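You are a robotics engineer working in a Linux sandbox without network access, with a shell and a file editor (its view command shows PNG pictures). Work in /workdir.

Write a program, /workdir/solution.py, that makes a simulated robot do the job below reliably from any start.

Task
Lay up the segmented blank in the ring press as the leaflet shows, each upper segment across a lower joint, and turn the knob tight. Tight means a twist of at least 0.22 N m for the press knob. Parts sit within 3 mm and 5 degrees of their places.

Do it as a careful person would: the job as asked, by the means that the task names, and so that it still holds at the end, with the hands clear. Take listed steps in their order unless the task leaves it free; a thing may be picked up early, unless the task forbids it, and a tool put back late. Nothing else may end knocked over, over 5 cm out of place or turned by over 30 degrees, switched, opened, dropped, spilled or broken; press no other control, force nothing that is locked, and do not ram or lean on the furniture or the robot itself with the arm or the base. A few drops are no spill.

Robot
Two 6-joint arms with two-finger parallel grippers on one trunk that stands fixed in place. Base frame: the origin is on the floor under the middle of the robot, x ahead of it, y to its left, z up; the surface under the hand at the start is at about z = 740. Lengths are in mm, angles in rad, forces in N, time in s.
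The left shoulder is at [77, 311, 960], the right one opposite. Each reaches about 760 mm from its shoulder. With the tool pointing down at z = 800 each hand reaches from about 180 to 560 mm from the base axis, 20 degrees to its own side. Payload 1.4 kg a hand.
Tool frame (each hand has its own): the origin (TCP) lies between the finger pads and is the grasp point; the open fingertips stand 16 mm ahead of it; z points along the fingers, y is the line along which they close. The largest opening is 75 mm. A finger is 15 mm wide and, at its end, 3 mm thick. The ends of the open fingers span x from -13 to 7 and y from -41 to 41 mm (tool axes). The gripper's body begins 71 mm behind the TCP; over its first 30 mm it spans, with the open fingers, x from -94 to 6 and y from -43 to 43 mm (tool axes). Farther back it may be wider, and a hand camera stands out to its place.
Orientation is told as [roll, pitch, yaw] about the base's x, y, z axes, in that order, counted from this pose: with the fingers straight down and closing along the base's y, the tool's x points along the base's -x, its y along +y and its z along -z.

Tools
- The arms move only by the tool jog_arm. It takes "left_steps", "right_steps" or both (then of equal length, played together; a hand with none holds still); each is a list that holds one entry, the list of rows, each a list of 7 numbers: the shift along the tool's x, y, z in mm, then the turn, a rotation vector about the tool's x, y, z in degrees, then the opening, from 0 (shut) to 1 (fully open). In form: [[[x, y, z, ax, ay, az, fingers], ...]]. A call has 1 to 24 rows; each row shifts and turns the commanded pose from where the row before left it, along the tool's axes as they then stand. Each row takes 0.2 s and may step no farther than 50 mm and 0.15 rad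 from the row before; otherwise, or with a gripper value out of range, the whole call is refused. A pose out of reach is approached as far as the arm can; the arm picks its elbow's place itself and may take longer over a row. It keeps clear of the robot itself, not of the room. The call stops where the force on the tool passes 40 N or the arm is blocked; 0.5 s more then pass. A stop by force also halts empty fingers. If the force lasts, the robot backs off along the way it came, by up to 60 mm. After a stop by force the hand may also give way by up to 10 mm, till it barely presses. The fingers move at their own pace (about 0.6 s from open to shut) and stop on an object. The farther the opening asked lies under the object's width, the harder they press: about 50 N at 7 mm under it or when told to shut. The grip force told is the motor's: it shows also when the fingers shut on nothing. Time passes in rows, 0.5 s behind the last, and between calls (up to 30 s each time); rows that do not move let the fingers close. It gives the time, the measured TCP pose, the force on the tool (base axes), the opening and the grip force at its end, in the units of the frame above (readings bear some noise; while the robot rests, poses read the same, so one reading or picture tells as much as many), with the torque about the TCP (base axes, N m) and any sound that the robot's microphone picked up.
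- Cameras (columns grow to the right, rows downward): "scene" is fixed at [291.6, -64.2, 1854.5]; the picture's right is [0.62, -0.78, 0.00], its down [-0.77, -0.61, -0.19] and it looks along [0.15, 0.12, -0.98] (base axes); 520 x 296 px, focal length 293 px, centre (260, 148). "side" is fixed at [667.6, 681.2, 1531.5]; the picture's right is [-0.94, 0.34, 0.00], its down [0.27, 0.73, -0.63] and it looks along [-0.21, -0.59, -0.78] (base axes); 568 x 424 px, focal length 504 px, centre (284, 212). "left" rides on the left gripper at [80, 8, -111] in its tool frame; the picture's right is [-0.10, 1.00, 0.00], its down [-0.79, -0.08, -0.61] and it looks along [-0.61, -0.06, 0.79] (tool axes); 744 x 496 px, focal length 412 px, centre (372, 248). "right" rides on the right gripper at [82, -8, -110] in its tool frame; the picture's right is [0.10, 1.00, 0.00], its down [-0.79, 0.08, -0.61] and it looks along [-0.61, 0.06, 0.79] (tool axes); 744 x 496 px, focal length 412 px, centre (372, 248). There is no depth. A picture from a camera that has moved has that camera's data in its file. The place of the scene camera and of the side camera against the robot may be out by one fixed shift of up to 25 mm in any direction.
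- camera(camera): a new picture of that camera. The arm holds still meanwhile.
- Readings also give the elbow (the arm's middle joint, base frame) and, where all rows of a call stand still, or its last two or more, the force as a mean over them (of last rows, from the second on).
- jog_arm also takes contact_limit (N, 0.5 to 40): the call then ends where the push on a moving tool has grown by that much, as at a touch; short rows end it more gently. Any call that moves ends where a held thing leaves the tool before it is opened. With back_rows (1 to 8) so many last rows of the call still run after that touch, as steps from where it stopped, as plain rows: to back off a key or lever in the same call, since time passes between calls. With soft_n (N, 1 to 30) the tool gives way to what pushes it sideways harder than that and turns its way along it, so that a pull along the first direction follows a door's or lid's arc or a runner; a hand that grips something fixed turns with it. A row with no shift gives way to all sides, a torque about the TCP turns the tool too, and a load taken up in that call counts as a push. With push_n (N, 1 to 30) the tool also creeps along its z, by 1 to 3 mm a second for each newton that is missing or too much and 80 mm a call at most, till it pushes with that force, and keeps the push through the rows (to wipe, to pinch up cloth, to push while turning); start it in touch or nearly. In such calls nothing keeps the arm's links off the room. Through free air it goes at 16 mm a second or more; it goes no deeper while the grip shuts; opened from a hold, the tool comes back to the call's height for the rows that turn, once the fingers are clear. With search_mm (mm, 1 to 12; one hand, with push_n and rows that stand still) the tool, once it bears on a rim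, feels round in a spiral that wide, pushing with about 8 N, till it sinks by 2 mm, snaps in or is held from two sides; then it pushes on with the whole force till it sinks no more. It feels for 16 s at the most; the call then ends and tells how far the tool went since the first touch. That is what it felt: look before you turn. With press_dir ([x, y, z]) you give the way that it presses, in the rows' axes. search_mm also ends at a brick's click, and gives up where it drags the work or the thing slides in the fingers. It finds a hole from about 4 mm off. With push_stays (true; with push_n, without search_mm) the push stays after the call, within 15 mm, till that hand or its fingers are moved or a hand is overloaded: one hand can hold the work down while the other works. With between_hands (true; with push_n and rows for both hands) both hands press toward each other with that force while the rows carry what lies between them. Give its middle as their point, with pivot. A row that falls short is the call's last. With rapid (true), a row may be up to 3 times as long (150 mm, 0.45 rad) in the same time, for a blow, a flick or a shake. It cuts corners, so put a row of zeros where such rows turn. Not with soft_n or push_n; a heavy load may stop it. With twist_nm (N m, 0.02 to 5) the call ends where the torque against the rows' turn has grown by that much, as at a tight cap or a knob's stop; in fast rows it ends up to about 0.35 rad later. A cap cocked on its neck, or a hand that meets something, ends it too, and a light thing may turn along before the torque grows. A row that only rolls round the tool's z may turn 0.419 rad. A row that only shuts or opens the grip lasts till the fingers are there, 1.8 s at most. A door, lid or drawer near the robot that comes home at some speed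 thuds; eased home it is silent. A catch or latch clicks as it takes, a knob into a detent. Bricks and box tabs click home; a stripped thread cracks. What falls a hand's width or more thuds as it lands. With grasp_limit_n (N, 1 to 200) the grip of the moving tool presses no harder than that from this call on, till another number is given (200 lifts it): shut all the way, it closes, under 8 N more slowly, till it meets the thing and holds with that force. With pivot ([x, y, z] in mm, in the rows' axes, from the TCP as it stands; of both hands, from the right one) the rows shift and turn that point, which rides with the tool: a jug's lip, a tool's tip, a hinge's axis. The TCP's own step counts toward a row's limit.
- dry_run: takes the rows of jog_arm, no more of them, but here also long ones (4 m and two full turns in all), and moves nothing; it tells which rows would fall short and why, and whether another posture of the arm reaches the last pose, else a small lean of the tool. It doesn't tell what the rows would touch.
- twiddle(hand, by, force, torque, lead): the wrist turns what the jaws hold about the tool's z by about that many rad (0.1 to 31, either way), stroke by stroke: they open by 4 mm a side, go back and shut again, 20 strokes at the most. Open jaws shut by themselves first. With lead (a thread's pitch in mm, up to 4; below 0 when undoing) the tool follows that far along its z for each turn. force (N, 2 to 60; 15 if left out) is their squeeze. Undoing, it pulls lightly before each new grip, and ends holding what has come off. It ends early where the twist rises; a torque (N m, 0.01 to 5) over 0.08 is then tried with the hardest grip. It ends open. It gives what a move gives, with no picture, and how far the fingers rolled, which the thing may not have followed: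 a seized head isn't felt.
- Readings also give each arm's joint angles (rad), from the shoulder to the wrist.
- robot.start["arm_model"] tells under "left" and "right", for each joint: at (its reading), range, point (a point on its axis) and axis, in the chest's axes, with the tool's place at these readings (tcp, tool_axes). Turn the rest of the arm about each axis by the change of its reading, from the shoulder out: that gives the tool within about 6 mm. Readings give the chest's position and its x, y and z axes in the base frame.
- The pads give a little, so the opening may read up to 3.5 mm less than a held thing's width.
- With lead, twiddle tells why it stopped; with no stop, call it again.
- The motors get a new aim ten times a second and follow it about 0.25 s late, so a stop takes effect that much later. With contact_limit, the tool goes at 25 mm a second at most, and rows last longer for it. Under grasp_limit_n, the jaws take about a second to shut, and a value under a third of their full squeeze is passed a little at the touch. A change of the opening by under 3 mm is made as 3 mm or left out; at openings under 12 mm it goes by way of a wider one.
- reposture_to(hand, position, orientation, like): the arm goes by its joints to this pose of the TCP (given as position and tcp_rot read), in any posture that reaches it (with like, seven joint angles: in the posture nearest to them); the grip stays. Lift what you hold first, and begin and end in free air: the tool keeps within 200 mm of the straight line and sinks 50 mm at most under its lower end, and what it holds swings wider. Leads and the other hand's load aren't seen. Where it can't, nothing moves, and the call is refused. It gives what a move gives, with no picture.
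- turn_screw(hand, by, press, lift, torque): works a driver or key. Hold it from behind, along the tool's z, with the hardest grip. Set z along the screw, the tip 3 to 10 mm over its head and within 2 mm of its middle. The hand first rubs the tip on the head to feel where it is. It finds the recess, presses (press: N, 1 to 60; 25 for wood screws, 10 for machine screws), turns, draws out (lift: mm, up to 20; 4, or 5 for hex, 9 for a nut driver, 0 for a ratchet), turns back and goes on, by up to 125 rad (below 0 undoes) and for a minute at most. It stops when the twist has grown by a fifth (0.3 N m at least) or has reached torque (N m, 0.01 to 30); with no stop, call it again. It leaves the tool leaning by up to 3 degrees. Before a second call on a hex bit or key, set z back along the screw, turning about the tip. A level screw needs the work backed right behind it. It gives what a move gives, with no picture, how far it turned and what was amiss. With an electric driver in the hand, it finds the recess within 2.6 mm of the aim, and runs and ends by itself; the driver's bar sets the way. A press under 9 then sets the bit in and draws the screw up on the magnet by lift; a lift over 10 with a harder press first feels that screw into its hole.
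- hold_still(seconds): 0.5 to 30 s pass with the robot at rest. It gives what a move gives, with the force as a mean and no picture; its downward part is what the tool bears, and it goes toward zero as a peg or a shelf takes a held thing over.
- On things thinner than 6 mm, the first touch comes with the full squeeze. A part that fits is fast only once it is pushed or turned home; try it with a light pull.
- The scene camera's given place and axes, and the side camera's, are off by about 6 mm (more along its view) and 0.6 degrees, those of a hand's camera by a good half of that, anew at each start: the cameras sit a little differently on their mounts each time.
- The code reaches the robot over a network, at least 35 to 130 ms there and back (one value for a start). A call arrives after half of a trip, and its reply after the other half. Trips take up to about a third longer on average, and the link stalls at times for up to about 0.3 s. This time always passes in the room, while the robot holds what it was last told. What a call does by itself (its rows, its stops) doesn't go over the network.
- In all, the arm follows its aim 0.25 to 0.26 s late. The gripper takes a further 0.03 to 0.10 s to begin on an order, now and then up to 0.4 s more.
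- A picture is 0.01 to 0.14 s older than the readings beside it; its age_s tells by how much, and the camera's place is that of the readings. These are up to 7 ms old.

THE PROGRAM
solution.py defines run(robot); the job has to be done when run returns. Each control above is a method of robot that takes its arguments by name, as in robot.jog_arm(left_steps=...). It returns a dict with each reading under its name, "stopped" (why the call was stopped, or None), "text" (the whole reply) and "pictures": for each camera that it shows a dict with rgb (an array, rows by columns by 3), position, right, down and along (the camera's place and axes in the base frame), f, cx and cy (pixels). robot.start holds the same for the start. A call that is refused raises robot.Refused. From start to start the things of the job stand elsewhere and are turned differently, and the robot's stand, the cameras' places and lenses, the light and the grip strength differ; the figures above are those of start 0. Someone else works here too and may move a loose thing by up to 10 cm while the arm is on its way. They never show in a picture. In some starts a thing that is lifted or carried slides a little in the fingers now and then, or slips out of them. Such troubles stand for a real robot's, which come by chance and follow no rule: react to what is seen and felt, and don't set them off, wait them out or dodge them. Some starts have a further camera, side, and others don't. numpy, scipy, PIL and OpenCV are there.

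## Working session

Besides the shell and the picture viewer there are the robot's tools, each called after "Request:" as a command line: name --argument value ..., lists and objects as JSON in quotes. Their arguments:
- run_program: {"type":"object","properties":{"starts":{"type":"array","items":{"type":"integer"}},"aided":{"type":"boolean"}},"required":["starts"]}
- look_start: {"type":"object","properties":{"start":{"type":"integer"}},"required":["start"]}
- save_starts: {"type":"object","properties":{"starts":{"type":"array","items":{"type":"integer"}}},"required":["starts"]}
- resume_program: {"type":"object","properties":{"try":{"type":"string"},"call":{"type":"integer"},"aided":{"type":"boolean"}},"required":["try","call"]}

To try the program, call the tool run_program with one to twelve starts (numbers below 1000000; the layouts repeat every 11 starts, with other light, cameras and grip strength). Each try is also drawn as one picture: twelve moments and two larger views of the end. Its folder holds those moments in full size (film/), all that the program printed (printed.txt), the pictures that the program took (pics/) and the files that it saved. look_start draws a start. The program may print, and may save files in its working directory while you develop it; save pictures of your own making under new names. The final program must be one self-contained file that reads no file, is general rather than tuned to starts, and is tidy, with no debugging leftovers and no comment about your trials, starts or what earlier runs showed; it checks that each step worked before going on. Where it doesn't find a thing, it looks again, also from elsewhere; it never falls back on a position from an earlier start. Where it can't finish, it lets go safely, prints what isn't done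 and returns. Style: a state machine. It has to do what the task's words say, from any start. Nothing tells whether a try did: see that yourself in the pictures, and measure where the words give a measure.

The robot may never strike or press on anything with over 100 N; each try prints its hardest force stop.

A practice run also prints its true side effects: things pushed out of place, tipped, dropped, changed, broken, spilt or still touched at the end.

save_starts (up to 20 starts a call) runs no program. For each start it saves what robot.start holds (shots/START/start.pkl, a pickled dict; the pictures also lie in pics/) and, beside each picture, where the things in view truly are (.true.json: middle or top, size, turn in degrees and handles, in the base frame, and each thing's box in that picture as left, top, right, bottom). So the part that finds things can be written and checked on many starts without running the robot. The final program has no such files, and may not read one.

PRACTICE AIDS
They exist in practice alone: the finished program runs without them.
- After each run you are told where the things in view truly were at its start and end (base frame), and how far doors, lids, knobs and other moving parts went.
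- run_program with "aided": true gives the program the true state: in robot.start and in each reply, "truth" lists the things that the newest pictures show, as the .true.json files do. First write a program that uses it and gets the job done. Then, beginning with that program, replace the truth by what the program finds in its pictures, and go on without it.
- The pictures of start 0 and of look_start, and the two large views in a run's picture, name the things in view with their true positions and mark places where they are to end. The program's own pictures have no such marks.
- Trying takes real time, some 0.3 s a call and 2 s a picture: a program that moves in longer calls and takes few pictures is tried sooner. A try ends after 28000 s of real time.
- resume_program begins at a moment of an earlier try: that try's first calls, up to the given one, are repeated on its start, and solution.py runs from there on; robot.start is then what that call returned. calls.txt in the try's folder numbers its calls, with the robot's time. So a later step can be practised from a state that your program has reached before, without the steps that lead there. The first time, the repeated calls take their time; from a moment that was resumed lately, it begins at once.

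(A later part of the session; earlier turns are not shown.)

```bash
cd /workdir && cat src/shapes.py src/arm.py src/colour.py src/grasp.py
```

```text
# --------------------------------------------------------------------------- the things of the job

TABLE_Z, MAT_Z = 740.0, 749.0
MAT_HALF = np.array([152.0, 398.0])
FLOOR, BED, RIM, ROD_TOP = 11.0, 11.7, 17.0, 94.0
RING_RADIUS, THICK, WIDE, LONG = 52.0, 22.0, 28.0, 54.25
PLATE_TOP, PITCH = 29.0, 1.25
MITRE = 22.5 * DEG


def octagon(apothem, z):
    return circle(apothem / math.cos(MITRE), 8, z, MITRE)


def press_shape():
    """Origin under the rod; x points at the middle of a side."""
    outer, trough, island = octagon(88.0, RIM), octagon(66.75, RIM), octagon(37.25, RIM)
    solids = [prism(outer, 0, FLOOR), prism(island, FLOOR - 1, RIM), prism(circle(4.0, 10, 0), FLOOR, ROD_TOP)]
    solids += [prism(np.r_[a, b], FLOOR - 1, RIM) for a, b in zip(loop(outer), loop(trough))]
    edges = [loop(outer), loop(trough), loop(island), loop(at_height(outer, 0)), loop(at_height(trough, FLOOR)),
             loop(at_height(island, FLOOR)), np.stack([outer, at_height(outer, 0)], 1), loop(circle(3.3, 8, ROD_TOP))]
    return Shape(solids, edges, [(0, 0, 4.0, RIM + 2, ROD_TOP - 7)])


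def segment_shape(bevel=0.7):
    """Origin in the middle; x runs along the ring and y outwards."""
    def face(inset, z):
        y = np.array([1, 1, -1, -1]) * (WIDE / 2 - inset)
        half = LONG / 2 - inset / math.cos(MITRE) + (y - WIDE / 2) * math.tan(MITRE)
        return np.c_[half * [1, -1, -1, 1], y, np.full(4, z)]

    h = THICK / 2
    faces = [face(3.0, h), face(0, h - bevel), face(0, bevel - h), face(3.0, -h)]
    return Shape([Solid(np.concatenate(faces))], [loop(faces[1]), loop(faces[2]), np.stack(faces[1:3], 1)])


def plate_shape(radius=66.0, thick=6.9, hub=18.3, top=PLATE_TOP):
    """Origin in the middle of the underside."""
    disc, boss = circle(radius, 40, 0), circle(hub, 24, 0)
    edges = [loop(disc), loop(circle(radius - 0.3, 40, thick - 0.3)), loop(at_height(boss, thick)),
             loop(circle(hub - 0.4, 24, top - 0.4)), loop(circle(4.6, 12, top - 0.5))]
    return Shape([prism(disc, 0, thick - 0.6), prism(boss, thick - 1, top - 0.8)], edges,
                 [(0, 0, hub, thick + 1, top - 2), (0, 0, radius, 1, thick - 1)])


def knob_shape(mean=18.95, wave=1.8, low=6.7, top=19.1, boss=7.5):
    """Origin under the brass boss; x points at a lobe."""
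    def star(inset, z):
        rim = circle(1.0, 60, 0)
        return at_height(rim * (mean - inset + wave * np.cos(np.arange(60) * math.pi / 5))[:, None], z)

    body = star(0.5, 0)
    bars = [prism(body[(np.r_[-3:4, 27:34] + 10 * k) % 60], low + 0.4, top - 0.4) for k in range(3)]
    lobes = [(x, y, 4.5, low + 1.5, top - 1.5) for x, y, _ in circle(mean + wave - 4.5, 6, 0)]
    return Shape(bars + [prism(circle(mean - wave - 0.5, 12, 0), low + 0.4, top - 0.4), prism(circle(boss, 16, 0), 0, low + 1)],
                 [loop(star(0.4, top - 0.4)), loop(star(0.4, low + 0.4)), loop(circle(boss, 16, 0))],
                 lobes + [(0, 0, boss, 0.5, low - 0.5)])


PRESS, SEGMENT, PLATE, KNOB = press_shape(), segment_shape(), plate_shape(), knob_shape()
FULL_PRESS = PRESS.solids + [prism(octagon(68.0, 0), FLOOR, BED + 2 * THICK)]


# --------------------------------------------------------------------------- the hand, in its tool frame

def finger(side, sections):
    """A piece of a shut finger through sections (z, x of its back, thickness)."""
    return Solid([(x, side * y, z) for z, back, thick in sections for x in (back, 6.5) for y in (0, thick)])


FINGERS = {side: [finger(side, ((16, -6.5, 3), (-11, -30, 7.3))),
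                  finger(side, ((-11, -30, 7.3), (-49, -66, 23), (-57, -88, 25), (-68, -88, 25)))] for side in (1, -1)}
PALM = [box((-94, 7), (-44, 44), (-105, -66)), box((-6, 7), (-40, 40), (-68, -56)),
        box((-80, -8), (-36, 36), (-215, -105))]
CAMERA = {side: [box((66, 101), (8 * side - 15, 8 * side + 15), (-136, -101)),
                 box((-8, 70), (8 * side - 5, 8 * side + 5), (-126, -114))] for side in (1, -1)}


def hand_bodies(T, width):
    """The parts of the hand that its camera sees."""
    return [(PALM[:2], T, 1.5)] + [(FINGERS[s], T @ shift((0, s * width / 2, 0)), 1.0) for s in (1, -1)]


def whole_hand(side, T, width):
    return hand_bodies(T, width) + [(PALM[2:] + CAMERA[side], T, 1.5)]


def finger_outline(width):
    """The edges of the open fingers that stand out against the room."""
    marks = np.array([(5.71, 0.27, 17.76), (-6.98, -0.47, 14.82), (-48.45, 1.98, -31.71),
                      (6.55, 2.66, 15.92), (6.59, 7.37, -10.69), (6.86, 22.89, -48.5)]) + [0, width / 2, 0]
    ends = marks[[(0, 1), (1, 2), (3, 4), (4, 5), (0, 3)], :]
    ends = ends + (ends[:, ::-1] - ends) * 0.08
    return Shape([], [ends, ends * [1, -1, 1]])


# --------------------------------------------------------------------------- arms

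class Trouble(Exception):
    """A step did not go as planned; the job looks again and goes on."""


class Stopped(Trouble):
    """The robot ended a move early."""


def camera_pose(picture):
    R = np.c_[picture["right"], picture["down"], picture["along"]]
    return pose(rot(rotvec(R)), picture["position"])


class Arm:
    """One arm with its hand. Poses are true ones: the readings put right by the calibrated errors."""
    MOUNTS = {"left": ((-28.45, -31.38, 91.77), (80.5, 7.9, -110.2)),
              "right": ((-30.59, -27.73, 81.12), (80.5, -7.9, -110.2))}
    OPEN = 75.0
    # What the readings miss: six joint offsets and the wrist's sag (degrees), and the shift of the arm's base (mm).
    USUAL_ERRORS = np.array([0, 0, 0, 0, 0, -1.0, 0.9, 0, 0, 0])
    ERROR_SPREAD = np.array([0.5, 1.4, 1.2, 2.0, 1.3, 2.2, 0.4, 6.0, 1.6, 1.0])
    # Per joint: the lead that overcomes friction in a steady move, and the threshold, gain
    # and scatter of its answer to a pulse of one row.
    LEAD = np.array([0.33, 1.35, 0.8, 0.7, 0.55, 0.55]) * DEG
    THRESHOLD = np.array([[0.85, 2.5, 1.3, 1.3, 0.9, 0.85], [0.85, 2.1, 1.2, 0.9, 0.9, 0.85]]) * DEG
    GAIN = np.array([0.4, 0.65, 0.7, 0.42, 0.3, 0.37])
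    SCATTER = np.array([0.08, 0.22, 0.16, 0.08, 0.06, 0.06]) * DEG
    SUBSETS = np.array(list(itertools.product((0.0, 1.0), repeat=6)))[1:]

    def __init__(self, robot, name):
        self.robot, self.name = robot, name
        self.side = 1 if name == "left" else -1
        self.told, self.kin = Kinematics(self.side), Kinematics(self.side)
        turn, place = self.MOUNTS[name]
        self.nominal_mount = self.mount = pose(rot(np.array(turn) * DEG), place)
        self.set_errors(self.USUAL_ERRORS)
        self.held, self.in_hand = None, None
        self.lead = np.array([self.LEAD, self.LEAD])
        self.threshold = self.THRESHOLD.copy()
        self.read(robot.start)
        self.command, self.opening = self.reading, self.OPEN
        self.told_mount = inv(self.reading) @ camera_pose(robot.start["pictures"][name])

    def set_errors(self, errors):
        self.errors = errors
        self.kin.base = self.told.base + errors[7:]

    def bend(self, q):
        """How far the true joints are ahead of their readings."""
        return (self.errors[:6] + np.sin(q[..., 1:4].sum(-1))[..., None] * self.errors[6] * np.eye(6)[3]) * DEG

    def ease(self, q):
        return np.minimum(self.kin.ease(q), self.kin.ease(q - self.bend(q)))

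    @property
    def q(self):
        return self.joints + self.bend(self.joints)

    @property
    def T(self):
        return self.kin.forward(self.q)

    def read(self, reply):
        roll, pitch, yaw = reply[self.name + "_tcp_rot"]
        R = about(2, yaw) @ about(1, pitch) @ about(0, roll) @ TOOL_DOWN
        self.width = reply[self.name + "_grip_width"]
        self.moment = np.array(reply[self.name + "_moment"])
        self.angles = list(reply[self.name + "_joint angles"])
        self.locate(pose(R, reply[self.name + "_position"]), self.told.from_reading(self.angles))

    def locate(self, reading, q):
        """Finds the joints, near q, that go with a reading of the tool's pose."""
        weights = np.repeat([0.03, 3.0], 3)
        A = np.r_[self.told.jacobian(q) * weights[:, None], np.eye(6)]
        b = np.r_[self.twist(self.told.forward(q), reading) * weights, np.zeros(6)]
        self.reading, self.joints = reading, q + np.linalg.lstsq(A, b, rcond=None)[0]

    def picture(self):
        picture = self.robot.camera(camera=self.name)["pictures"][self.name]
        self.locate(camera_pose(picture) @ inv(self.told_mount), self.joints)
        return picture

    @staticmethod
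    def twist(T, goal):
        return np.r_[goal[:3, 3] - T[:3, 3], rotvec(goal[:3, :3] @ T[:3, :3].T)]

    def play(self, aims, opening=None, **options):
        """Sends the joint aims, one a row, and raises Stopped if the robot stops early."""
        if opening is not None:
            self.opening = float(np.clip(opening, 0.0, self.OPEN))
        stretch = 3.0 if options.get("rapid") else 1.0
        aims, rows = np.array(aims), []
        aims = aims - self.bend(aims - self.bend(aims))
        for goal in self.told.forward(np.clip(aims, self.told.LOW + 0.02, self.told.HIGH)):
            whole = difference(self.command, goal)
            parts = int(max(norm(whole[:3]) / 49.0, norm(whole[3:]) / 0.148) / stretch) + 1
            for left in range(parts, 0, -1):
                step = difference(self.command, goal) / left
                rows.append([*step[:3].tolist(), *(step[3:] / DEG).tolist(), self.opening / self.OPEN])
                self.command = nudged(self.command, step)
        for i in range(0, len(rows), 24):
            reply = self.robot.jog_arm(**{self.name + "_steps": [rows[i:i + 24]]}, **options)
            self.read(reply)
            if reply["stopped"]:
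                self.regain(reply["stopped"])
                raise Stopped(f"the {self.name} arm stopped: {reply['stopped']}")

    def regain(self, why):
        """Makes the present pose the commanded one, unless the stop has done so."""
        self.command = self.reading
        if "now the measured one" in why:
            return
        roll, pitch, yaw = Rotation.from_matrix(self.reading[:3, :3] @ TOOL_DOWN).as_euler("xyz")
        try:
            self.read(self.robot.reposture_to(hand=self.name, position=self.reading[:3, 3].tolist(),
                                              orientation=[roll, pitch, yaw], like=self.angles))
        except self.robot.Refused as refusal:
            raise Trouble(f"the {self.name} arm is stuck: {refusal}") from None

    def grip(self, opening):
        """Sets the fingers to the opening (mm) with the arm at rest."""
        self.play([self.q] * 3, opening)

    def follow(self, waypoints, step=40.0, opening=None, **options):
        """Moves through the joint waypoints, step mm a row at most, leading each joint by its friction."""
        knots = np.array([self.q, *waypoints])
        fine = np.concatenate([np.linspace(a, b, 8, endpoint=False) for a, b in zip(knots, knots[1:])] + [knots[-1:]])
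        T = self.kin.forward(fine)
        lengths = np.maximum(norm(np.diff(T[:, :3, 3], axis=0)), 330 * np.abs(np.diff(fine, axis=0)).max(1))
        travelled = np.r_[0, np.cumsum(lengths + 1e-6)]
        n = int(travelled[-1] / step + 2.5)
        pace = np.minimum(np.minimum(np.arange(n) + 1, n - np.arange(n)) * 0.4, 1.0)
        at = np.cumsum(pace) / pace.sum() * travelled[-1]
        path = np.stack([np.interp(at, travelled, column) for column in fine.T], 1)
        moves = np.diff(path, axis=0, prepend=[self.q])
        ways = np.sign(moves) * (np.abs(moves) > 0.03 * DEG) * (np.ptp(fine, axis=0) > 0.2 * DEG)
        aims = path + ways * np.where(ways > 0, self.lead[1], self.lead[0])
        self.play([*aims, aims[-1], aims[-1], path[-1]], opening, **options)
        for j in np.flatnonzero(np.abs(moves[-3:].sum(0)) * np.abs(ways[-1]) > 1.0 * DEG):
            way = int(ways[-1, j] > 0)
            learnt = self.lead[way, j] + 0.25 * (path[-1, j] - self.q[j]) * ways[-1, j]
            self.lead[way, j] = np.clip(learnt, 0.3 * self.LEAD[j], 1.8 * self.LEAD[j])

    def trace(self, poses, step=10.0, **options):
        """Moves the tool through the poses."""
        qs = self.kin.inverse(np.array(poses))
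        if self.ease(qs).min() < 0.5:
            raise Trouble(f"the {self.name} arm does not reach that far")
        self.follow(qs, step, **options)

    def line(self, goal, step=10.0):
        """Moves the tool straight to the pose."""
        start = self.T
        whole = difference(start, goal)
        n = int(norm(whole[:3]) / 15) + 1
        self.trace([nudged(start, whole * i / n) for i in range(1, n + 1)], step)

    def weights(self, axes, slack, landing=False):
        """Turns a twist into multiples of the slack (mm, degrees) along and about the axes.

        For a landing, what counts is the twist that is left once the shoulder alone has put the height right.
        """
        shear = np.eye(6)
        if landing:
            arc = self.kin.jacobian(self.q)[:, 1]
            shear[:, 2] = np.where(shear[:, 2], 1.0, -arc / arc[2])
        return np.kron(np.eye(2), axes.T) @ shear / (np.array(slack) * np.repeat([1.0, DEG], 3))[:, None]

    def settle(self, goal, weights, tries=3):
        """Taps the joints towards the goal till the weighted miss is small."""
        for _ in range(tries):
            miss = weights @ self.twist(self.T, goal)
            if np.abs(miss).max() < 1.0:
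                return
            self.tap(self.best_steps(miss, weights @ self.kin.jacobian(self.q)))

    def shoulder_step(self, rise):
        """The step of the shoulder alone that raises the tool by that much."""
        return np.eye(6)[1] * rise / self.kin.jacobian(self.q)[2, 1]

    def above(self, goal, height):
        """The pose from which the shoulder alone lowers the tool to the goal."""
        q = self.kin.inverse(goal) + self.shoulder_step(height)
        if self.ease(q) < 0.5:
            raise Trouble(f"the {self.name} arm does not reach that far")
        return self.kin.forward(q)

    def land(self, level, tries=4):
        """Lowers the tool gently, by the shoulder alone, to the level or onto what is there."""
        for more in range(tries):
            height = self.T[2, 3] - level
            if height < 0.6:
                return
            self.tap(self.shoulder_step(-min(height, 4.5) - 0.8 - 0.5 * more), learn=False)

    def best_steps(self, miss, J):
        """Joint steps that leave the least miss, given that every joint that moves adds scatter."""
        effect = (J * J).sum(0)
        A = J * self.SUBSETS[:, None, :]
        At = np.swapaxes(A, 1, 2)
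        steps = np.linalg.solve(At @ A + np.diag(0.02 * effect), (At @ miss)[..., None])[..., 0]
        scatter = self.SUBSETS * self.SCATTER ** 2 + 0.02 * steps ** 2
        left = miss - steps @ J.T
        return steps[(norm(left) ** 2 + scatter @ effect + 10.0 * (np.abs(left).max(1) > 0.8)).argmin()]

    def tap(self, steps, learn=True):
        """Moves joints by small steps: a pulse for the finest ones, a held lead for the others."""
        before, ways, joints = self.q, np.sign(steps), np.arange(6)
        up = (steps > 0).astype(int)
        held = np.abs(steps) > 0.8 * DEG
        pulse = ways * (self.threshold[up, joints] + np.abs(steps) / self.GAIN)
        lead = np.where(held, steps + ways * self.lead[up, joints], 0.0)
        aims = [lead] * (3 * held.any()) + [np.where(held, lead, pulse), steps]
        self.play(before + np.array(aims), rapid=True)
        gone = (self.q - before) * ways
        for j in np.flatnonzero((ways != 0) & ~held & learn):
            short = (abs(steps[j]) - gone[j]) / self.GAIN[j]
            learnt = self.threshold[up[j], j] + 0.45 * short
            self.threshold[up[j], j] = np.clip(learnt, 0.4 * self.THRESHOLD[0, j], 1.8 * self.THRESHOLD[0, j])


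# --------------------------------------------------------------------------- things from colours

class Colours:
    """Which pixels of a view have the colour of each material."""
    TABLE_TONE = np.array([0.095, 0.03, 0.68])

    def __init__(self, view, on_mat, on_table):
        logs = np.log(cv2.GaussianBlur(view.smooth, (0, 0), 0.8) + 4)
        tones = np.dstack([logs[..., 0] - logs[..., 1], logs[..., 1] - logs[..., 2], logs[..., 1]])
        grid = np.mgrid[420:720:15, -460:620:15, MAT_Z:MAT_Z + 1].reshape(3, -1).T
        grid = grid[on_mat(grid, 15) & view.sees(grid)]
        if len(grid) > 30:
            mat = view.sample(tones, view.project(grid))
            mat = np.median(mat[mat[:, 2] <= np.percentile(mat[:, 2], 60)], axis=0)
        else:
            mat = np.median(tones[~view.mask(view.blockers, 6)], axis=0) - self.TABLE_TONE
        red, yellow, _ = np.moveaxis(tones - mat - self.TABLE_TONE, -1, 0)
        light = tones[..., 2] - mat[2]
        coarse = np.dstack(np.meshgrid(*(np.arange(1.5, n, 4) for n in view.size)))
        over_mat, over_table = (cv2.resize(m.astype(np.uint8), tuple(view.size.tolist())) > 0 for m in (
            on_mat(view.on_plane(coarse, MAT_Z), 4), on_table(view.on_plane(coarse, MAT_Z + 26))))
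        padauk = red - 0.5 * yellow > 0.42
        walnut = (red > 0.15) & (red - 0.8 * yellow > 0.04) & ~padauk
        pale = ((yellow - 0.5 * red > 0.035) & (light > -0.3) & (red > -0.055)) | (over_mat & (light > 0.35))
        black = (light < -0.4) & (red < 0.12) & (red > -0.2)
        self.view, self.free = view, over_table & ~view.mask(view.blockers, 6)
        self.creaminess = light - 2 * (red + yellow)
        self.masks = {"walnut": walnut, "padauk": padauk, "pale": pale & ~walnut & ~padauk, "black": black}

    def plain(self, region):
        """The pixels of a region of tan wood that are not as creamy as maple."""
        usual = np.median(self.creaminess[region]) if region.any() else 0.0
        return region & (self.creaminess < usual + 0.27)

    def patches(self, material, open_pixels, radii):
        """The middles, on the table, of patches of the material whose inner circle has a radius in the range (mm)."""
        mask = cv2.medianBlur((self.masks[material] & open_pixels).astype(np.uint8), 5)
        depth = cv2.distanceTransform(mask, cv2.DIST_L2, 5)
        v, u = np.nonzero((depth > 4) & (depth == cv2.dilate(depth, np.ones((21, 21), np.uint8))))
        spots = []
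        for radius, uv in sorted(zip(depth[v, u].tolist(), np.c_[u, v].tolist()), reverse=True):
            spot = self.view.on_plane(uv, MAT_Z + 12)
            radius /= self.view.scale_at(spot)
            if radii[0] < radius < radii[1] and norm(spot - self.view.eye) < 600:
                if all(norm(spot - other) > 2 * radii[0] for other in spots):
                    spots.append(spot)
        return spots

    def shares(self, material, open_pixels, body):
        """How much of the body's picture, and of the fringe around it, has the colour of the material."""
        covered = self.view.mask([body])
        fringe = self.view.mask([body], 9) & ~self.view.mask([body], 3)
        return [(m & open_pixels & self.masks[material]).sum() / ((m & open_pixels).sum() + 10) for m in (covered, fringe)]

    def matches(self, material, open_pixels, shape, guesses):
        """The guesses, each slid to where its silhouette best covers the material, the best first."""
        view, middle = self.view, apply(guesses[0], shape.middle)
        scale = min(1.0, 22 / (shape.radius * view.scale_at(middle)))
        warp = np.c_[np.eye(2) * scale, 50 - view.project(middle) * scale]
        votes = np.where(open_pixels, np.where(self.masks[material], 1.0, -1.0), -0.2).astype(np.float32)
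        votes = cv2.warpAffine(votes, warp, (101, 101), borderValue=-0.2)
        ranked = []
        for T in guesses:
            stamp = view.silhouette(shape.solids, T, (61, 61), view.project(middle) - 30 / scale, scale)
            _, score, _, at = cv2.minMaxLoc(cv2.matchTemplate(votes, stamp.astype(np.float32), cv2.TM_CCORR))
            ranked.append((score, view.slid(shape, T, (np.array(at) - 20) / scale)))
        return [T for _, T in sorted(ranked, key=lambda entry: -entry[0])]


# --------------------------------------------------------------------------- ways to hold things

SPARE, KNOB_OPENING = 16.0, 64.0
TILTS = (-30, -20, -10, 0, 10, 20, 27, 33, 39, 45)


class Grasps:
    """Tool poses in a thing's frame, each with the thing's width between the fingers and a merit.

    A hold is (centre, height of the fingertips, heading, width, merit); the tool may be tilted in each.
    """

    def __init__(self, holds):
        entries = [(self.tool_at(centre, tips, heading, tilt), width, merit - abs(tilt - 15) / 150)
                   for centre, tips, heading, width, merit in holds for tilt in TILTS]
        self.T, self.width, self.merit = (np.array(column) for column in zip(*entries))
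        self.opening = self.width + SPARE

    @staticmethod
    def tool_at(centre, tips, heading, tilt):
        T = tool_pose((0, 0, 0), heading, tilt)
        pad, corners = apply(T, (0, 0, 9)), apply(T, [(-6.5, 0, 16), (6.5, 0, 16)])
        return shift((centre[0] - pad[0], centre[1] - pad[1], tips - corners[:, 2].min())) @ T


SEGMENT_GRASPS = Grasps([((0, 0), -3, heading, WIDE, 1.0) for heading in (0, 180)] +
                        [((-3.95 * end, 4.43), -3, heading * end, 50.0, 0.7) for end in (1, -1) for heading in (67.5, -112.5)])
EDGEWISE_GRASPS = Grasps([((0, 0), tips, heading, THICK, 1 - tips / 20) for tips in (-2, 4) for heading in (0, 180)])
PLATE_GRASPS = Grasps([((0, 0), 13, heading, 36.6, 1.0) for heading in range(0, 360, 15)])
KNOB_GRASPS = Grasps([((0, 0), 5, heading, 37.0, 1.0) for heading in range(0, 360, 60)] +
                     [((0, 0), 7, heading, 41.5, 0.5) for heading in range(30, 360, 60)])
ROD_GRASPS = Grasps([((0, 0), tips, heading, 8.0, 1 - tips / 200) for tips in (24, 42, 64) for heading in range(0, 360, 20)])
```

```bash
cd /workdir && cat src/scene.py src/plan.py
```

```text
# --------------------------------------------------------------------------- what stands where

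class Kind:
    """A sort of thing: shape, grasps, colour, number, the radii of its patch in a picture, and the ways it lies."""

    def __init__(self, name, shape, grasps, material, number, radii, yaws, sides=()):
        self.name, self.shape, self.grasps = name, shape, grasps
        self.material, self.number, self.radii = material, number, radii
        self.upright = about(2, np.array(yaws) * DEG)
        self.rests = np.concatenate([self.upright] + [about(2, np.array(turns) * DEG) @ R for R, turns in sides])


SEGMENT_SIDES = [(about(0, -90 * DEG), range(0, 180, 15)), (about(0, 90 * DEG), range(0, 180, 15)),
                 (about(1, 90 * DEG) @ about(2, MITRE), range(0, 360, 20))]
SEGMENT_ASKEW = np.concatenate([about(2, np.arange(0, 360, 20) * DEG) @ about(1, math.acos(1 - k / 50)) @ about(2, 2.4 * k)
                                for k in range(51)])
WALNUT = Kind("walnut segment", SEGMENT, SEGMENT_GRASPS, "walnut", 8, (7.5, 30), range(0, 360, 15), SEGMENT_SIDES)
MAPLE = Kind("maple segment", SEGMENT, SEGMENT_GRASPS, "pale", 4, (6.5, 26), range(0, 360, 15), SEGMENT_SIDES)
PADAUK = Kind("padauk segment", SEGMENT, SEGMENT_GRASPS, "padauk", 4, (6.5, 30), range(0, 360, 15), SEGMENT_SIDES)
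TOP_PLATE = Kind("plate", PLATE, PLATE_GRASPS, "pale", 1, (18, 75), [0])
STAR_KNOB = Kind("knob", KNOB, KNOB_GRASPS, "black", 1, (7, 26), range(0, 60, 15),
                 [(about(0, 27 * DEG), range(0, 360, 30))])
RING_PRESS = Kind("press", PRESS, ROD_GRASPS, "pale", 1, (24, 100), (0, 22))
PARTS = [TOP_PLATE, PADAUK, WALNUT, MAPLE, STAR_KNOB]


class Seat:
    """The place of a part in the press's frame, and how far it is under the rod's end; layers count from the trough up."""

    def __init__(self, kind, layer, degrees=0.0):
        self.kind, self.layer = kind, layer
        if kind.shape is SEGMENT:
            self.T = pose(about(2, degrees * DEG)) @ pose(about(2, -90 * DEG), (RING_RADIUS, 0, BED + THICK * (layer + 0.5)))
        else:
            self.T = shift((BED + 2 * THICK + PLATE_TOP * (layer - 2)) * UP)
        self.travel = ROD_TOP - self.T[2, 3]

    def near(self, along=0.0, out=0.0, up=0.0, tip=0.0, end=0.0):
        """A pose beside the seat, with the outer edge raised by tip and the right end lowered by end (degrees)."""
        return self.T @ pose(about(0, tip * DEG) @ about(1, end * DEG), (along, out, up))

    def adjoins(self, other):
        return other is not self and other.layer == self.layer and norm(other.T[:3, 3] - self.T[:3, 3]) < 45


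# The leaflet's steps; angles count anticlockwise from the side of the press that is farthest from the robot.
LEAFLET = [[Seat(WALNUT, 0, 0)], [Seat(WALNUT, 0, a) for a in (45, 90, 135)],
           [Seat(WALNUT, 0, a) for a in (180, 225, 270, 315)],
           [Seat(MAPLE, 1, 22.5 + a) for a in (0, 90, 180, 270)],
           [Seat(PADAUK, 1, 67.5 + a) for a in (0, 90, 180, 270)],
           [Seat(TOP_PLATE, 2)], [Seat(STAR_KNOB, 3)]]


class Thing:
    """A thing with its pose, the trust in that pose, and its seat in the press once it is laid."""

    def __init__(self, kind, T, trust=0.0):
        self.kind, self.shape, self.T, self.trust = kind, kind.shape, T, trust
        self.seat = None
        self.failures = 0

    @property
    def p(self):
        return self.T[:3, 3]

    @property
    def body(self):
        return self.shape.solids, self.T, 0.5

    @property
    def upright(self):
        return self.T[2, 2] > 0.8

    @property
    def grasps(self):
        return EDGEWISE_GRASPS if self.shape is SEGMENT and not self.upright else self.kind.grasps

    @property
    def stance(self):
        """The frame of its grasps: a segment is taken by its faces if it lies on edge, and level if it leans in the press."""
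        if self.grasps is EDGEWISE_GRASPS:
            across = self.T[:3, 2]
            along = unit(np.cross(across, UP))
            return pose(np.c_[along, across, np.cross(along, across)], self.p)
        if self.shape is SEGMENT and self.p[2] > MAT_Z + 18 and self.T[2, 2] > 0.93:
            return pose(about(2, yaw_of(self.T)), self.p)
        return self.T

    @property
    def in_stance(self):
        """Its pose in that frame once the fingers have squared it up."""
        return inv(self.stance) @ self.T if self.grasps is EDGEWISE_GRASPS else np.eye(4)


class Scene:
    """The arms, the press with what is laid in it, the loose parts and the furniture around them."""

    def __init__(self, robot):
        self.arms = [Arm(robot, "left"), Arm(robot, "right")]
        self.press, self.things, self.first_sighting = None, [], None
        self.home = pose(WORLD, (570, 0, MAT_Z))
        self.given = self.home
        self.grid = np.mgrid[250:751:25, -550:551:25, 0:1].reshape(3, -1).T.astype(float)
        self.unseen = np.ones(len(self.grid))

    @property
    def spots(self):
        """Points all over the part of the table where things may lie."""
        return self.grid + (0, self.home[1, 3], MAT_Z + 10)

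    @property
    def loose(self):
        held = [arm.held for arm in self.arms]
        return [t for t in self.things if t.seat is None and t not in held]

    @property
    def laid(self):
        return [t for t in self.things if t.seat is not None]

    @property
    def strays(self):
        """The things that lie on the press, but not in a seat."""
        return [t for t in self.loose if norm((t.p - self.press.p)[:2]) < 92]

    def open_seats(self, seats):
        taken = [t.seat for t in self.things]
        return [seat for seat in seats if seat not in taken]

    def next_seats(self):
        """The seats that may be filled now; the lower ring grows from its ends, so that only its last gap is tight."""
        seats = next(filter(None, map(self.open_seats, LEAFLET)), [])
        return [s for s in seats if s.layer == 0 and any(s.adjoins(t.seat) for t in self.laid)] or seats

    def seats_for(self, stray, seats):
        """Of the seats, the one that is nearest to the stray, unless another stray is in its way."""
        places = np.array([apply(self.press.T, seat.T[:3, 3]) for seat in seats])
        nearest = norm(places - stray.p).argmin()
        return [] if any(norm(t.p - places[nearest]) < 34 for t in self.strays if t is not stray) else [seats[nearest]]

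    def forget(self, things):
        self.things = [t for t in self.things if t not in things]

    def the(self, kind):
        return next(t for t in self.things if t.kind is kind)

    def other(self, arm):
        return self.arms[arm is self.arms[0]]

    def on_mat(self, pts, margin=0.0):
        return (np.abs(pts[..., :2] - self.home[:2, 3]) < MAT_HALF - margin).all(-1)

    def ground(self, pts):
        return np.where(self.on_mat(pts), MAT_Z, TABLE_Z)

    def bodies(self, *left_out):
        return [t.body for t in [self.press] + self.things if t is not None and t not in left_out]

    def view(self, arm, picture):
        other = self.other(arm)
        return View(picture, arm.T @ arm.mount, hand_bodies(arm.T, arm.width) + whole_hand(other.side, other.T, other.width))

    def look(self, arm):
        return self.view(arm, arm.picture())

    def move_press(self, T):
        for thing in self.laid:
            thing.T = rigid(T @ inv(self.press.T) @ thing.T)
        self.press.T = rigid(T)

    def sight_press(self, view):
        """The best fit of the press, sought where it was and at the broad pale patches of the view."""
        others, best = self.bodies(self.press), Fit(self.home)
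        for start in self.press_guesses(view):
            middle = start[:3, 3]
            ray, reach = unit(middle - view.eye), int(32 * view.scale_at(middle))
            turns = [rot(ray * roll * DEG) @ about(2, yaw * DEG) for roll in (0, -4, 4) for yaw in (0, -7, 7)]
            guesses = [pose(R @ start[:3, :3], middle + ray * depth) for R in turns for depth in (0, -14, 14)]
            fit = search(view, PRESS, guesses, reach, (30, 30, 20, 4, 4, 8), others, keep=5)
            for _ in range(2):
                if 0.3 < fit.quality < 0.76:
                    guesses = [shift(ray * depth) @ fit.T for depth in (0, -4, 4, -9, 9)]
                    fit = search(view, PRESS, guesses, reach // 3, (30, 30, 20, 4, 4, 8), others, keep=5)
            best = max(best, fit, key=lambda fit: fit.quality)
            if best.quality > 0.7:
                break
        return best

    def press_guesses(self, view):
        if self.press is not None:
            yield from self.press.T @ pose(RING_PRESS.rests)
        colours = self.colours(view)
        for spot in colours.patches(RING_PRESS.material, colours.free, RING_PRESS.radii)[:3]:
            yield from pose(RING_PRESS.rests, (*spot[:2], MAT_Z))

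    def colours(self, view):
        return Colours(view, self.on_mat, self.on_table)

    def on_table(self, pts):
        x, y = pts[..., 0] - self.home[0, 3], np.abs(pts[..., 1] - self.home[1, 3])
        return (x > -380) & (x < 192) & (y < 600)

    def may_lie(self, pts):
        """Whether the points are on the table and off the boards at its sides."""
        boards = (pts[..., 0] > self.home[0, 3] - 75) & (np.abs(pts[..., 1] - self.home[1, 3]) > 452)
        return self.on_table(pts) & ~boards

    def in_sight(self, view, thing):
        """The share of a thing that the view should show."""
        return view.sees(apply(thing.T, thing.shape.corners), self.bodies(thing)).mean()

    def hover(self, shape, T):
        """How far above the mat or the table a shape is."""
        pts = apply(T, shape.dots)
        return (pts[..., 2] - self.ground(pts)).min(-1)

    def lying(self, kind, spot):
        """The poses in which the kind may lie at the spot, leaning ones too at the mat's edge."""
        turns, beyond = [kind.rests], np.abs(spot[:2] - self.home[:2, 3]) - MAT_HALF
        if abs(beyond.max()) < kind.shape.radius:
            outward = WORLD[beyond.argmax()] * np.sign(spot - self.home[:3, 3])
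            turns += [rot(np.cross(UP, outward) * lean * DEG) @ kind.upright for lean in (12, 23)]
        T = pose(np.concatenate(turns), spot)
        return shift(-self.hover(kind.shape, T)[:, None] * UP) @ T

    def identify(self, colours, open_pixels, kind, spot, others):
        """The best fit of the kind to the patch of colour at the spot."""
        view, shape, best = colours.view, kind.shape, Fit(None)
        for T in colours.matches(kind.material, open_pixels, shape, self.lying(kind, spot))[:8]:
            ray = T[:3, 3] - view.eye
            T = shift(-ray / ray[2] * self.hover(shape, T)) @ T
            fit = refine(view, shape, T, (9, 9, 1.2, 3, 3, 15), others, reaches=(9, 7, 5, 4, 3, 2.2, 1.6, 1.6))
            fit.quality *= min(1.0, fit.seen / 0.65) / (1 + (self.hover(shape, fit.T) / 12) ** 2)
            if fit.quality > best.quality:
                inside, around = colours.shares(kind.material, open_pixels, (shape.solids, fit.T, 0))
                fit.quality *= min(1.0, inside / 0.55) * min(1.0, 1.3 - around)
                best = max(best, fit, key=lambda fit: fit.quality)
        return best

    def detect_seated(self, colours):
        """The segments that lie in or near the seats that are next to be filled."""
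        view, fixed, found = colours.view, self.bodies(*self.strays), []
        open_pixels = colours.free & ~view.mask([t.body for t in self.laid if t.seat.layer], 2)
        for seat in next(filter(None, map(self.open_seats, LEAFLET[:5])), []):
            guesses = [self.press.T @ turned(seat.near(up=up), turn) for up in (0, 4) for turn in (0, -10, 10)]
            if colours.shares(seat.kind.material, open_pixels, (SEGMENT.solids, guesses[0], 0))[0] > 0.5:
                fit = search(view, SEGMENT, guesses, int(8 * view.scale_at(self.press.p)), (6, 6, 3, 8, 8, 10), fixed)
                if fit.quality * min(1.0, fit.seen / 0.55) > 0.55:
                    found.append(Thing(seat.kind, fit.T, fit.quality))
        return found

    def detect(self, colours):
        """The loose things that a view shows."""
        view, found = colours.view, self.detect_seated(colours)
        fixed = self.bodies(*self.loose)
        for kind in PARTS:
            bodies = fixed + [thing.body for thing in found]
            open_pixels = colours.free & ~view.mask(bodies, 4)
            for spot in colours.patches(kind.material, open_pixels, kind.radii)[:12]:
                if open_pixels[tuple(np.round(view.project(spot)).astype(int)[::-1])]:
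                    fit = self.identify(colours, open_pixels, kind, spot, bodies)
                    if fit.quality > 0.48 and self.may_lie(fit.T[:3, 3]) and self.gap(kind.shape, fit.T, fixed) > -7:
                        found.append(Thing(kind, fit.T, fit.quality - norm(spot - view.eye) / 2500))
                        bodies = bodies + [found[-1].body]
                        open_pixels = open_pixels & ~view.mask(bodies[-1:], 4)
        return found

    def detect_askew(self, colours, kind):
        """A segment of the kind that lies anyhow, on the press or against other things; or None."""
        view, known = colours.view, self.bodies()
        alike = view.mask([t.body for t in self.things if t.kind.material == kind.material], 3)
        coloured = colours.masks[kind.material] & ~alike
        if kind.material == RING_PRESS.material:
            coloured &= ~colours.plain(view.mask([self.press.body], 3) & ~view.mask(self.bodies(self.press)))
            open_pixels = colours.free & (coloured | ~view.mask(known, 3))
        else:
            open_pixels = colours.free & (coloured | ~view.mask(self.bodies(self.press), 3))
        best = Fit(None)
        for spot in colours.patches(kind.material, open_pixels, (4.5, 30))[:3]:
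            ray = (spot - view.eye) / (spot - view.eye)[2]
            poses = colours.matches(kind.material, open_pixels, SEGMENT, pose(SEGMENT_ASKEW, spot + 14 * ray))[:70]
            guesses = [shift(rise * (T[:3, 3] - view.eye) / (T[2, 3] - view.eye[2])) @ T for T in poses for rise in (-12, 0, 14, 30)]
            guesses = [T for T in guesses if -7 < self.gap(SEGMENT, T, known) < 9]
            if guesses:
                fit = search(view, SEGMENT, guesses, 7, (10, 10, 10, 12, 12, 12), known, keep=14)
                fit = max(fit, refine(view, SEGMENT, fit.T, (10, 10, 10, 12, 12, 12), known), key=lambda fit: fit.quality)
                inside = colours.shares(kind.material, open_pixels, (SEGMENT.solids, fit.T, 0))[0]
                fit.quality *= min(1.0, fit.seen / 0.55) * min(1.0, inside / 0.6)
                fit.quality /= 1 + (self.gap(SEGMENT, fit.T, known) / 14) ** 2
                best = max(best, fit, key=lambda fit: fit.quality)
        if best.quality < 0.5 or not self.may_lie(best.T[:3, 3]):
            return None
        return Thing(kind, best.T if best.T[2, 2] > 0 else best.T @ pose(about(1, math.pi)), best.quality - 0.15)

    def gap(self, shape, T, bodies):
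        """How far a shape is from the ground or the nearest of the bodies; below zero if it reaches into one."""
        pts = apply(T, shape.dots)
        near = [(s, inv(B)) for solids, B, _ in bodies if norm(B[:3, 3] - T[:3, 3]) < 150 for s in solids]
        return min([self.hover(shape, T)] + [s.distance(apply(back, pts)).min() for s, back in near])

    def take_stock(self, view, thorough=False):
        """Brings the loose things up to date with a view: better poses, new things and things that are gone."""
        colours = self.colours(view)
        around = self.spots[:, None] + circle(28, 4, 0)
        shown = view.sees(around.reshape(-1, 3), [self.press.body]).reshape(-1, 4).all(1)
        self.unseen *= np.where(shown, np.clip((norm(self.spots - view.eye) - 330) / 300, 0.1, 1.0), 1.0)
        for thing in self.loose:
            if norm(thing.p - view.eye) < 500 and self.in_sight(view, thing) > 0.7:
                if colours.shares(thing.kind.material, colours.free, thing.body)[0] < 0.25:
                    self.things.remove(thing)
        for new in self.detect(colours):
            old = [t for t in self.loose if norm(t.p - new.p) < (25 if t.kind is new.kind else 15)]
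            if all(t.trust < new.trust for t in old):
                new.failures = max([t.failures for t in old], default=0)
                self.things = [t for t in self.things if t not in old] + [new]
        for kind in PARTS:
            while sum(t.kind is kind for t in self.things) > kind.number:
                self.things.remove(min((t for t in self.loose if t.kind is kind), key=lambda t: t.trust))
        for kind in self.missing():
            if thorough and kind.shape is SEGMENT:
                self.things += filter(None, [self.detect_askew(colours, kind)])

    def least_seen(self, near):
        """The spot around which the most table has not been seen well, spots near the given one coming first."""
        spots = self.spots
        wanted = self.unseen * (norm(spots - self.press.p) > 90) * self.may_lie(spots)
        close = norm(spots[:, None] - spots) < 90
        best = (close @ wanted / (250 + norm(spots - near))).argmax()
        self.unseen[close[best]] *= 0.5
        return spots[best]

    def missing(self):
        return [kind for kind in PARTS if sum(t.kind is kind for t in self.things) < kind.number]


def find_mount(arm, picture):
    """The true place of the hand's camera, from the outline of the open fingers."""
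    view = View(picture, arm.nominal_mount)
    guesses = [shift(arm.nominal_mount[:3, 2] * depth) for depth in (-8, -4, 0, 4, 8)]
    fit = search(view, finger_outline(arm.width), guesses, 24, (4, 4, 4, 0.3, 0.3, 0.3))
    return Fit(inv(fit.T) @ arm.nominal_mount, fit.quality)


def squared_up(T, yaw=0.0):
    """Of the eight poses in which the press looks the same, the one that is turned most nearly by the yaw."""
    return T @ pose(about(2, wrap(yaw_of(T) - yaw, 2 * MITRE) + yaw - yaw_of(T)))


def calibrate(arms, sightings):
    """Sets the arms' errors so that all sightings (arm, joints, press in the camera's frame) agree.

    Returns the pose of the press and how far (mm) each sighting still is from it.
    """
    def press_at(x):
        return pose(about(2, x[22] * DEG), (x[20], x[21], MAT_Z))

    def residuals(x):
        for arm, scores in zip(arms, x[:20].reshape(2, 10)):
            arm.set_errors(arm.USUAL_ERRORS + scores * arm.ERROR_SPREAD)
        misses = [difference(press_at(x), arm.kin.forward(joints + arm.bend(joints)) @ arm.mount @ seen)
                  for arm, joints, seen in sightings]
        return np.r_[(np.array(misses) / [1.0, 1.0, 0.7, 0.22 * DEG, 0.22 * DEG, 0.35 * DEG]).ravel(), x[:20]]

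    arm, joints, seen = sightings[0]
    first = arm.kin.forward(joints) @ arm.mount @ seen
    best = least_squares(residuals, np.r_[np.zeros(20), first[:2, 3], yaw_of(first) / DEG], loss="soft_l1", f_scale=2.0)
    return press_at(best.x), norm(residuals(best.x)[:-20].reshape(-1, 6)[:, :3])


# --------------------------------------------------------------------------- free room and ways through it

# Furniture: the robot's own bench in the base frame; mat, leaflet stand, boards and cloth around the press's home.
BENCH = box((-150, 190), (-430, 430), (700, 895))
SURROUNDINGS = [box((-MAT_HALF[0], MAT_HALF[0]), (-MAT_HALF[1], MAT_HALF[1]), (-30, 0)),
                Solid([(x, y, z) for y in (-340, 340) for x, z in ((182, -9), (380, 270), (380, -9))]),
                box((-60, 300), (462, 700), (-30, 16)), box((-60, 300), (-700, -462), (-30, 16)),
                box((-290, -60), (-700, -490), (-30, 45))]


def hand_dots(side):
    """Points over the hand with the fingers shut, the room each needs, and the way each moves as they open."""
    parts = [(s, 13.0, 5.0, 0) for s in PALM] + [(s, 13.0, 3.0, 0) for s in CAMERA[side]]
    for way, (tip, root) in FINGERS.items():
        parts += [(tip, 4.5, 0.0, way), (root, 8.0, 1.5, way)]
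    dots = [s.surface(spacing) for s, spacing, _, _ in parts]
    room, ways = (np.concatenate([np.full(len(d), part[i]) for d, part in zip(dots, parts)]) for i in (2, 3))
    return np.concatenate(dots), room, np.outer(ways, (0, 0.5, 0))


HAND_DOTS = {side: hand_dots(side) for side in (1, -1)}
FAR, LIFT = 25.0, 32.0


class Room:
    """The obstacles as they stand, for asking how near a hand comes to them."""

    def __init__(self, scene, arm, left_out=(), added=()):
        self.arm = arm
        bodies = scene.bodies(arm.held, *left_out) + list(added) + [([BENCH], np.eye(4), 0)]
        bodies += [([s], scene.home, 0) for s in SURROUNDINGS]
        self.solids = [(s, inv(T)) for solids, T, _ in bodies for s in solids]
        corners = [apply(T, s.corners) for solids, T, _ in bodies for s in solids]
        self.low = np.array([c.min(0) for c in corners]) - FAR
        self.high = np.array([c.max(0) for c in corners]) + FAR

    def gaps(self, pts):
        """The distance of each point from the nearest obstacle, up to FAR."""
        flat = pts.reshape(-1, 3)
        out = np.minimum(flat[:, 2] - TABLE_Z, FAR)
        x, y, z = flat.T.copy()
        for i in np.flatnonzero(((self.low < flat.max(0)) & (self.high > flat.min(0))).all(1)):
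            (solid, back), low, high = self.solids[i], self.low[i], self.high[i]
            near = np.flatnonzero((z < high[2]) & (y > low[1]) & (y < high[1]) & (x > low[0]) & (x < high[0]))
            if len(near):
                out[near] = np.minimum(out[near], solid.distance(apply(back, flat[near])))
        return out.reshape(pts.shape[:-1])

    def clearance(self, T, width, load=None):
        """The room to spare around the hand, and the points it carries, at each pose of a stack."""
        dots, room, ways = HAND_DOTS[self.arm.side]
        dots = dots + ways * width
        if load is not None:
            dots, room = np.r_[dots, load], np.r_[room, np.zeros(len(load))]
        return np.concatenate([(self.gaps(apply(T[i:i + 100], dots)) - room).min(-1) for i in range(0, len(T), 100)])

    def reach(self, T):
        """How well the arm reaches the poses and the air above them: 0 for not at all, 1 for easily."""
        ease = np.minimum(*(self.arm.ease(self.arm.kin.inverse(lifted(T, height))) for height in (0, LIFT)))
        return np.clip((ease - 3) / 17, 0, 1)

    def space(self, T, opening, enough=2.2):
        """How freely the open hand comes down to the pose: 0 for not at all, 1 for easily."""
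        return np.clip(self.clearance(np.array([lifted(T, height) for height in (0, LIFT / 2, LIFT)]), opening).min() / enough, 0, 1)

    def rate(self, T, grasps):
        """For each grasp, how well it takes a thing at the pose."""
        tools = T @ grasps.T
        rating = self.reach(tools)
        for i in np.flatnonzero(rating):
            rating[i] = min(rating[i], self.space(tools[i], grasps.opening[i]))
        return rating

    def raised(self, q, height):
        """The joints for the same pose higher up, and drawn in where it would be out of reach."""
        kin = self.arm.kin
        inward = -np.array([math.cos(q[0]), math.sin(q[0]), 0.0])
        qs = kin.inverse(shift(height * UP + np.outer(np.arange(0, 90, 6), inward)) @ kin.forward(q))
        fit = self.arm.ease(qs) > min(self.arm.ease(q), 6.0) - 1.0
        return qs[fit.argmax()] if fit.any() else q - [0, height / 500, 0, 0, 0, 0]

    def way(self, goal, width, load=None):
        """Joint waypoints to the goal: the lowest way that keeps well clear of everything."""
        kin, start = self.arm.kin, self.arm.q
        heights = kin.forward(np.array([start, goal]))[:, 2, 3]
        spare = self.clearance(kin.forward(np.array([start, goal])), width, load)
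        best = (-math.inf, None)
        for level in (0, *(heights.min() + np.array([15, 30, 50, 75, 105, 140, 190]))):
            lifts = np.maximum(level - heights, 0)
            knots = np.array([start, self.raised(start, lifts[0]), self.raised(goal, lifts[1]), goal])
            n = int(np.abs(knots[2] - knots[1]).max() / (1.5 * DEG)) + 2
            qs = np.concatenate([np.linspace(a, b, k) for a, b, k in zip(knots, knots[1:], (4, n, 4))])
            T = kin.forward(qs)
            away = norm(T[:, None, :3, 3] - T[[0, -1], :3, 3])
            wanted = np.minimum((spare - 1.5 + 0.2 * away).min(1), 13.0)
            slack = (self.clearance(T, width, load) - wanted).min()
            best = max(best, (slack, knots[1:]), key=lambda entry: entry[0])
            if slack >= 0:
                break
        if best[0] < -6:
            raise Trouble(f"no free way for the {self.arm.name} arm")
        return best[1]

    def way_out(self, width):
        """Joint waypoints straight up to where the fingers may open or shut."""
        for height in range(int(LIFT), 130, 10):
            qs = np.array([self.raised(self.arm.q, h) for h in (height / 3, height)])
            if self.clearance(self.arm.kin.forward(qs[1:]), 0.0)[0] > 9 and self.clearance(self.arm.kin.forward(qs[1:]), width)[0] > 5:
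                break
        return qs

    def viewpoint(self, spot, distance, turn, steepest, spin, opening):
        """Joints with which the camera looks down on the spot from that far, or None; turn is off the arm's line."""
        arm = self.arm
        heading = math.degrees(math.atan2(*(spot - arm.kin.base)[1::-1])) + turn
        R = np.array([tool_pose((0, 0, 0), heading, slant - 27, spin) for slant in range(steepest, 76, 5)])
        aim = arm.mount[:3, 3] + distance * (arm.mount[:3, :3] @ unit((0, -0.12 if opening else -0.19, 1)))
        T = shift(spot) @ R @ shift(-aim)
        qs = arm.kin.inverse(T)
        fit = (arm.ease(qs) > 9) & (self.clearance(T, max(arm.width, opening)) > 14)
        return qs[fit.argmax()] if fit.any() else None
```

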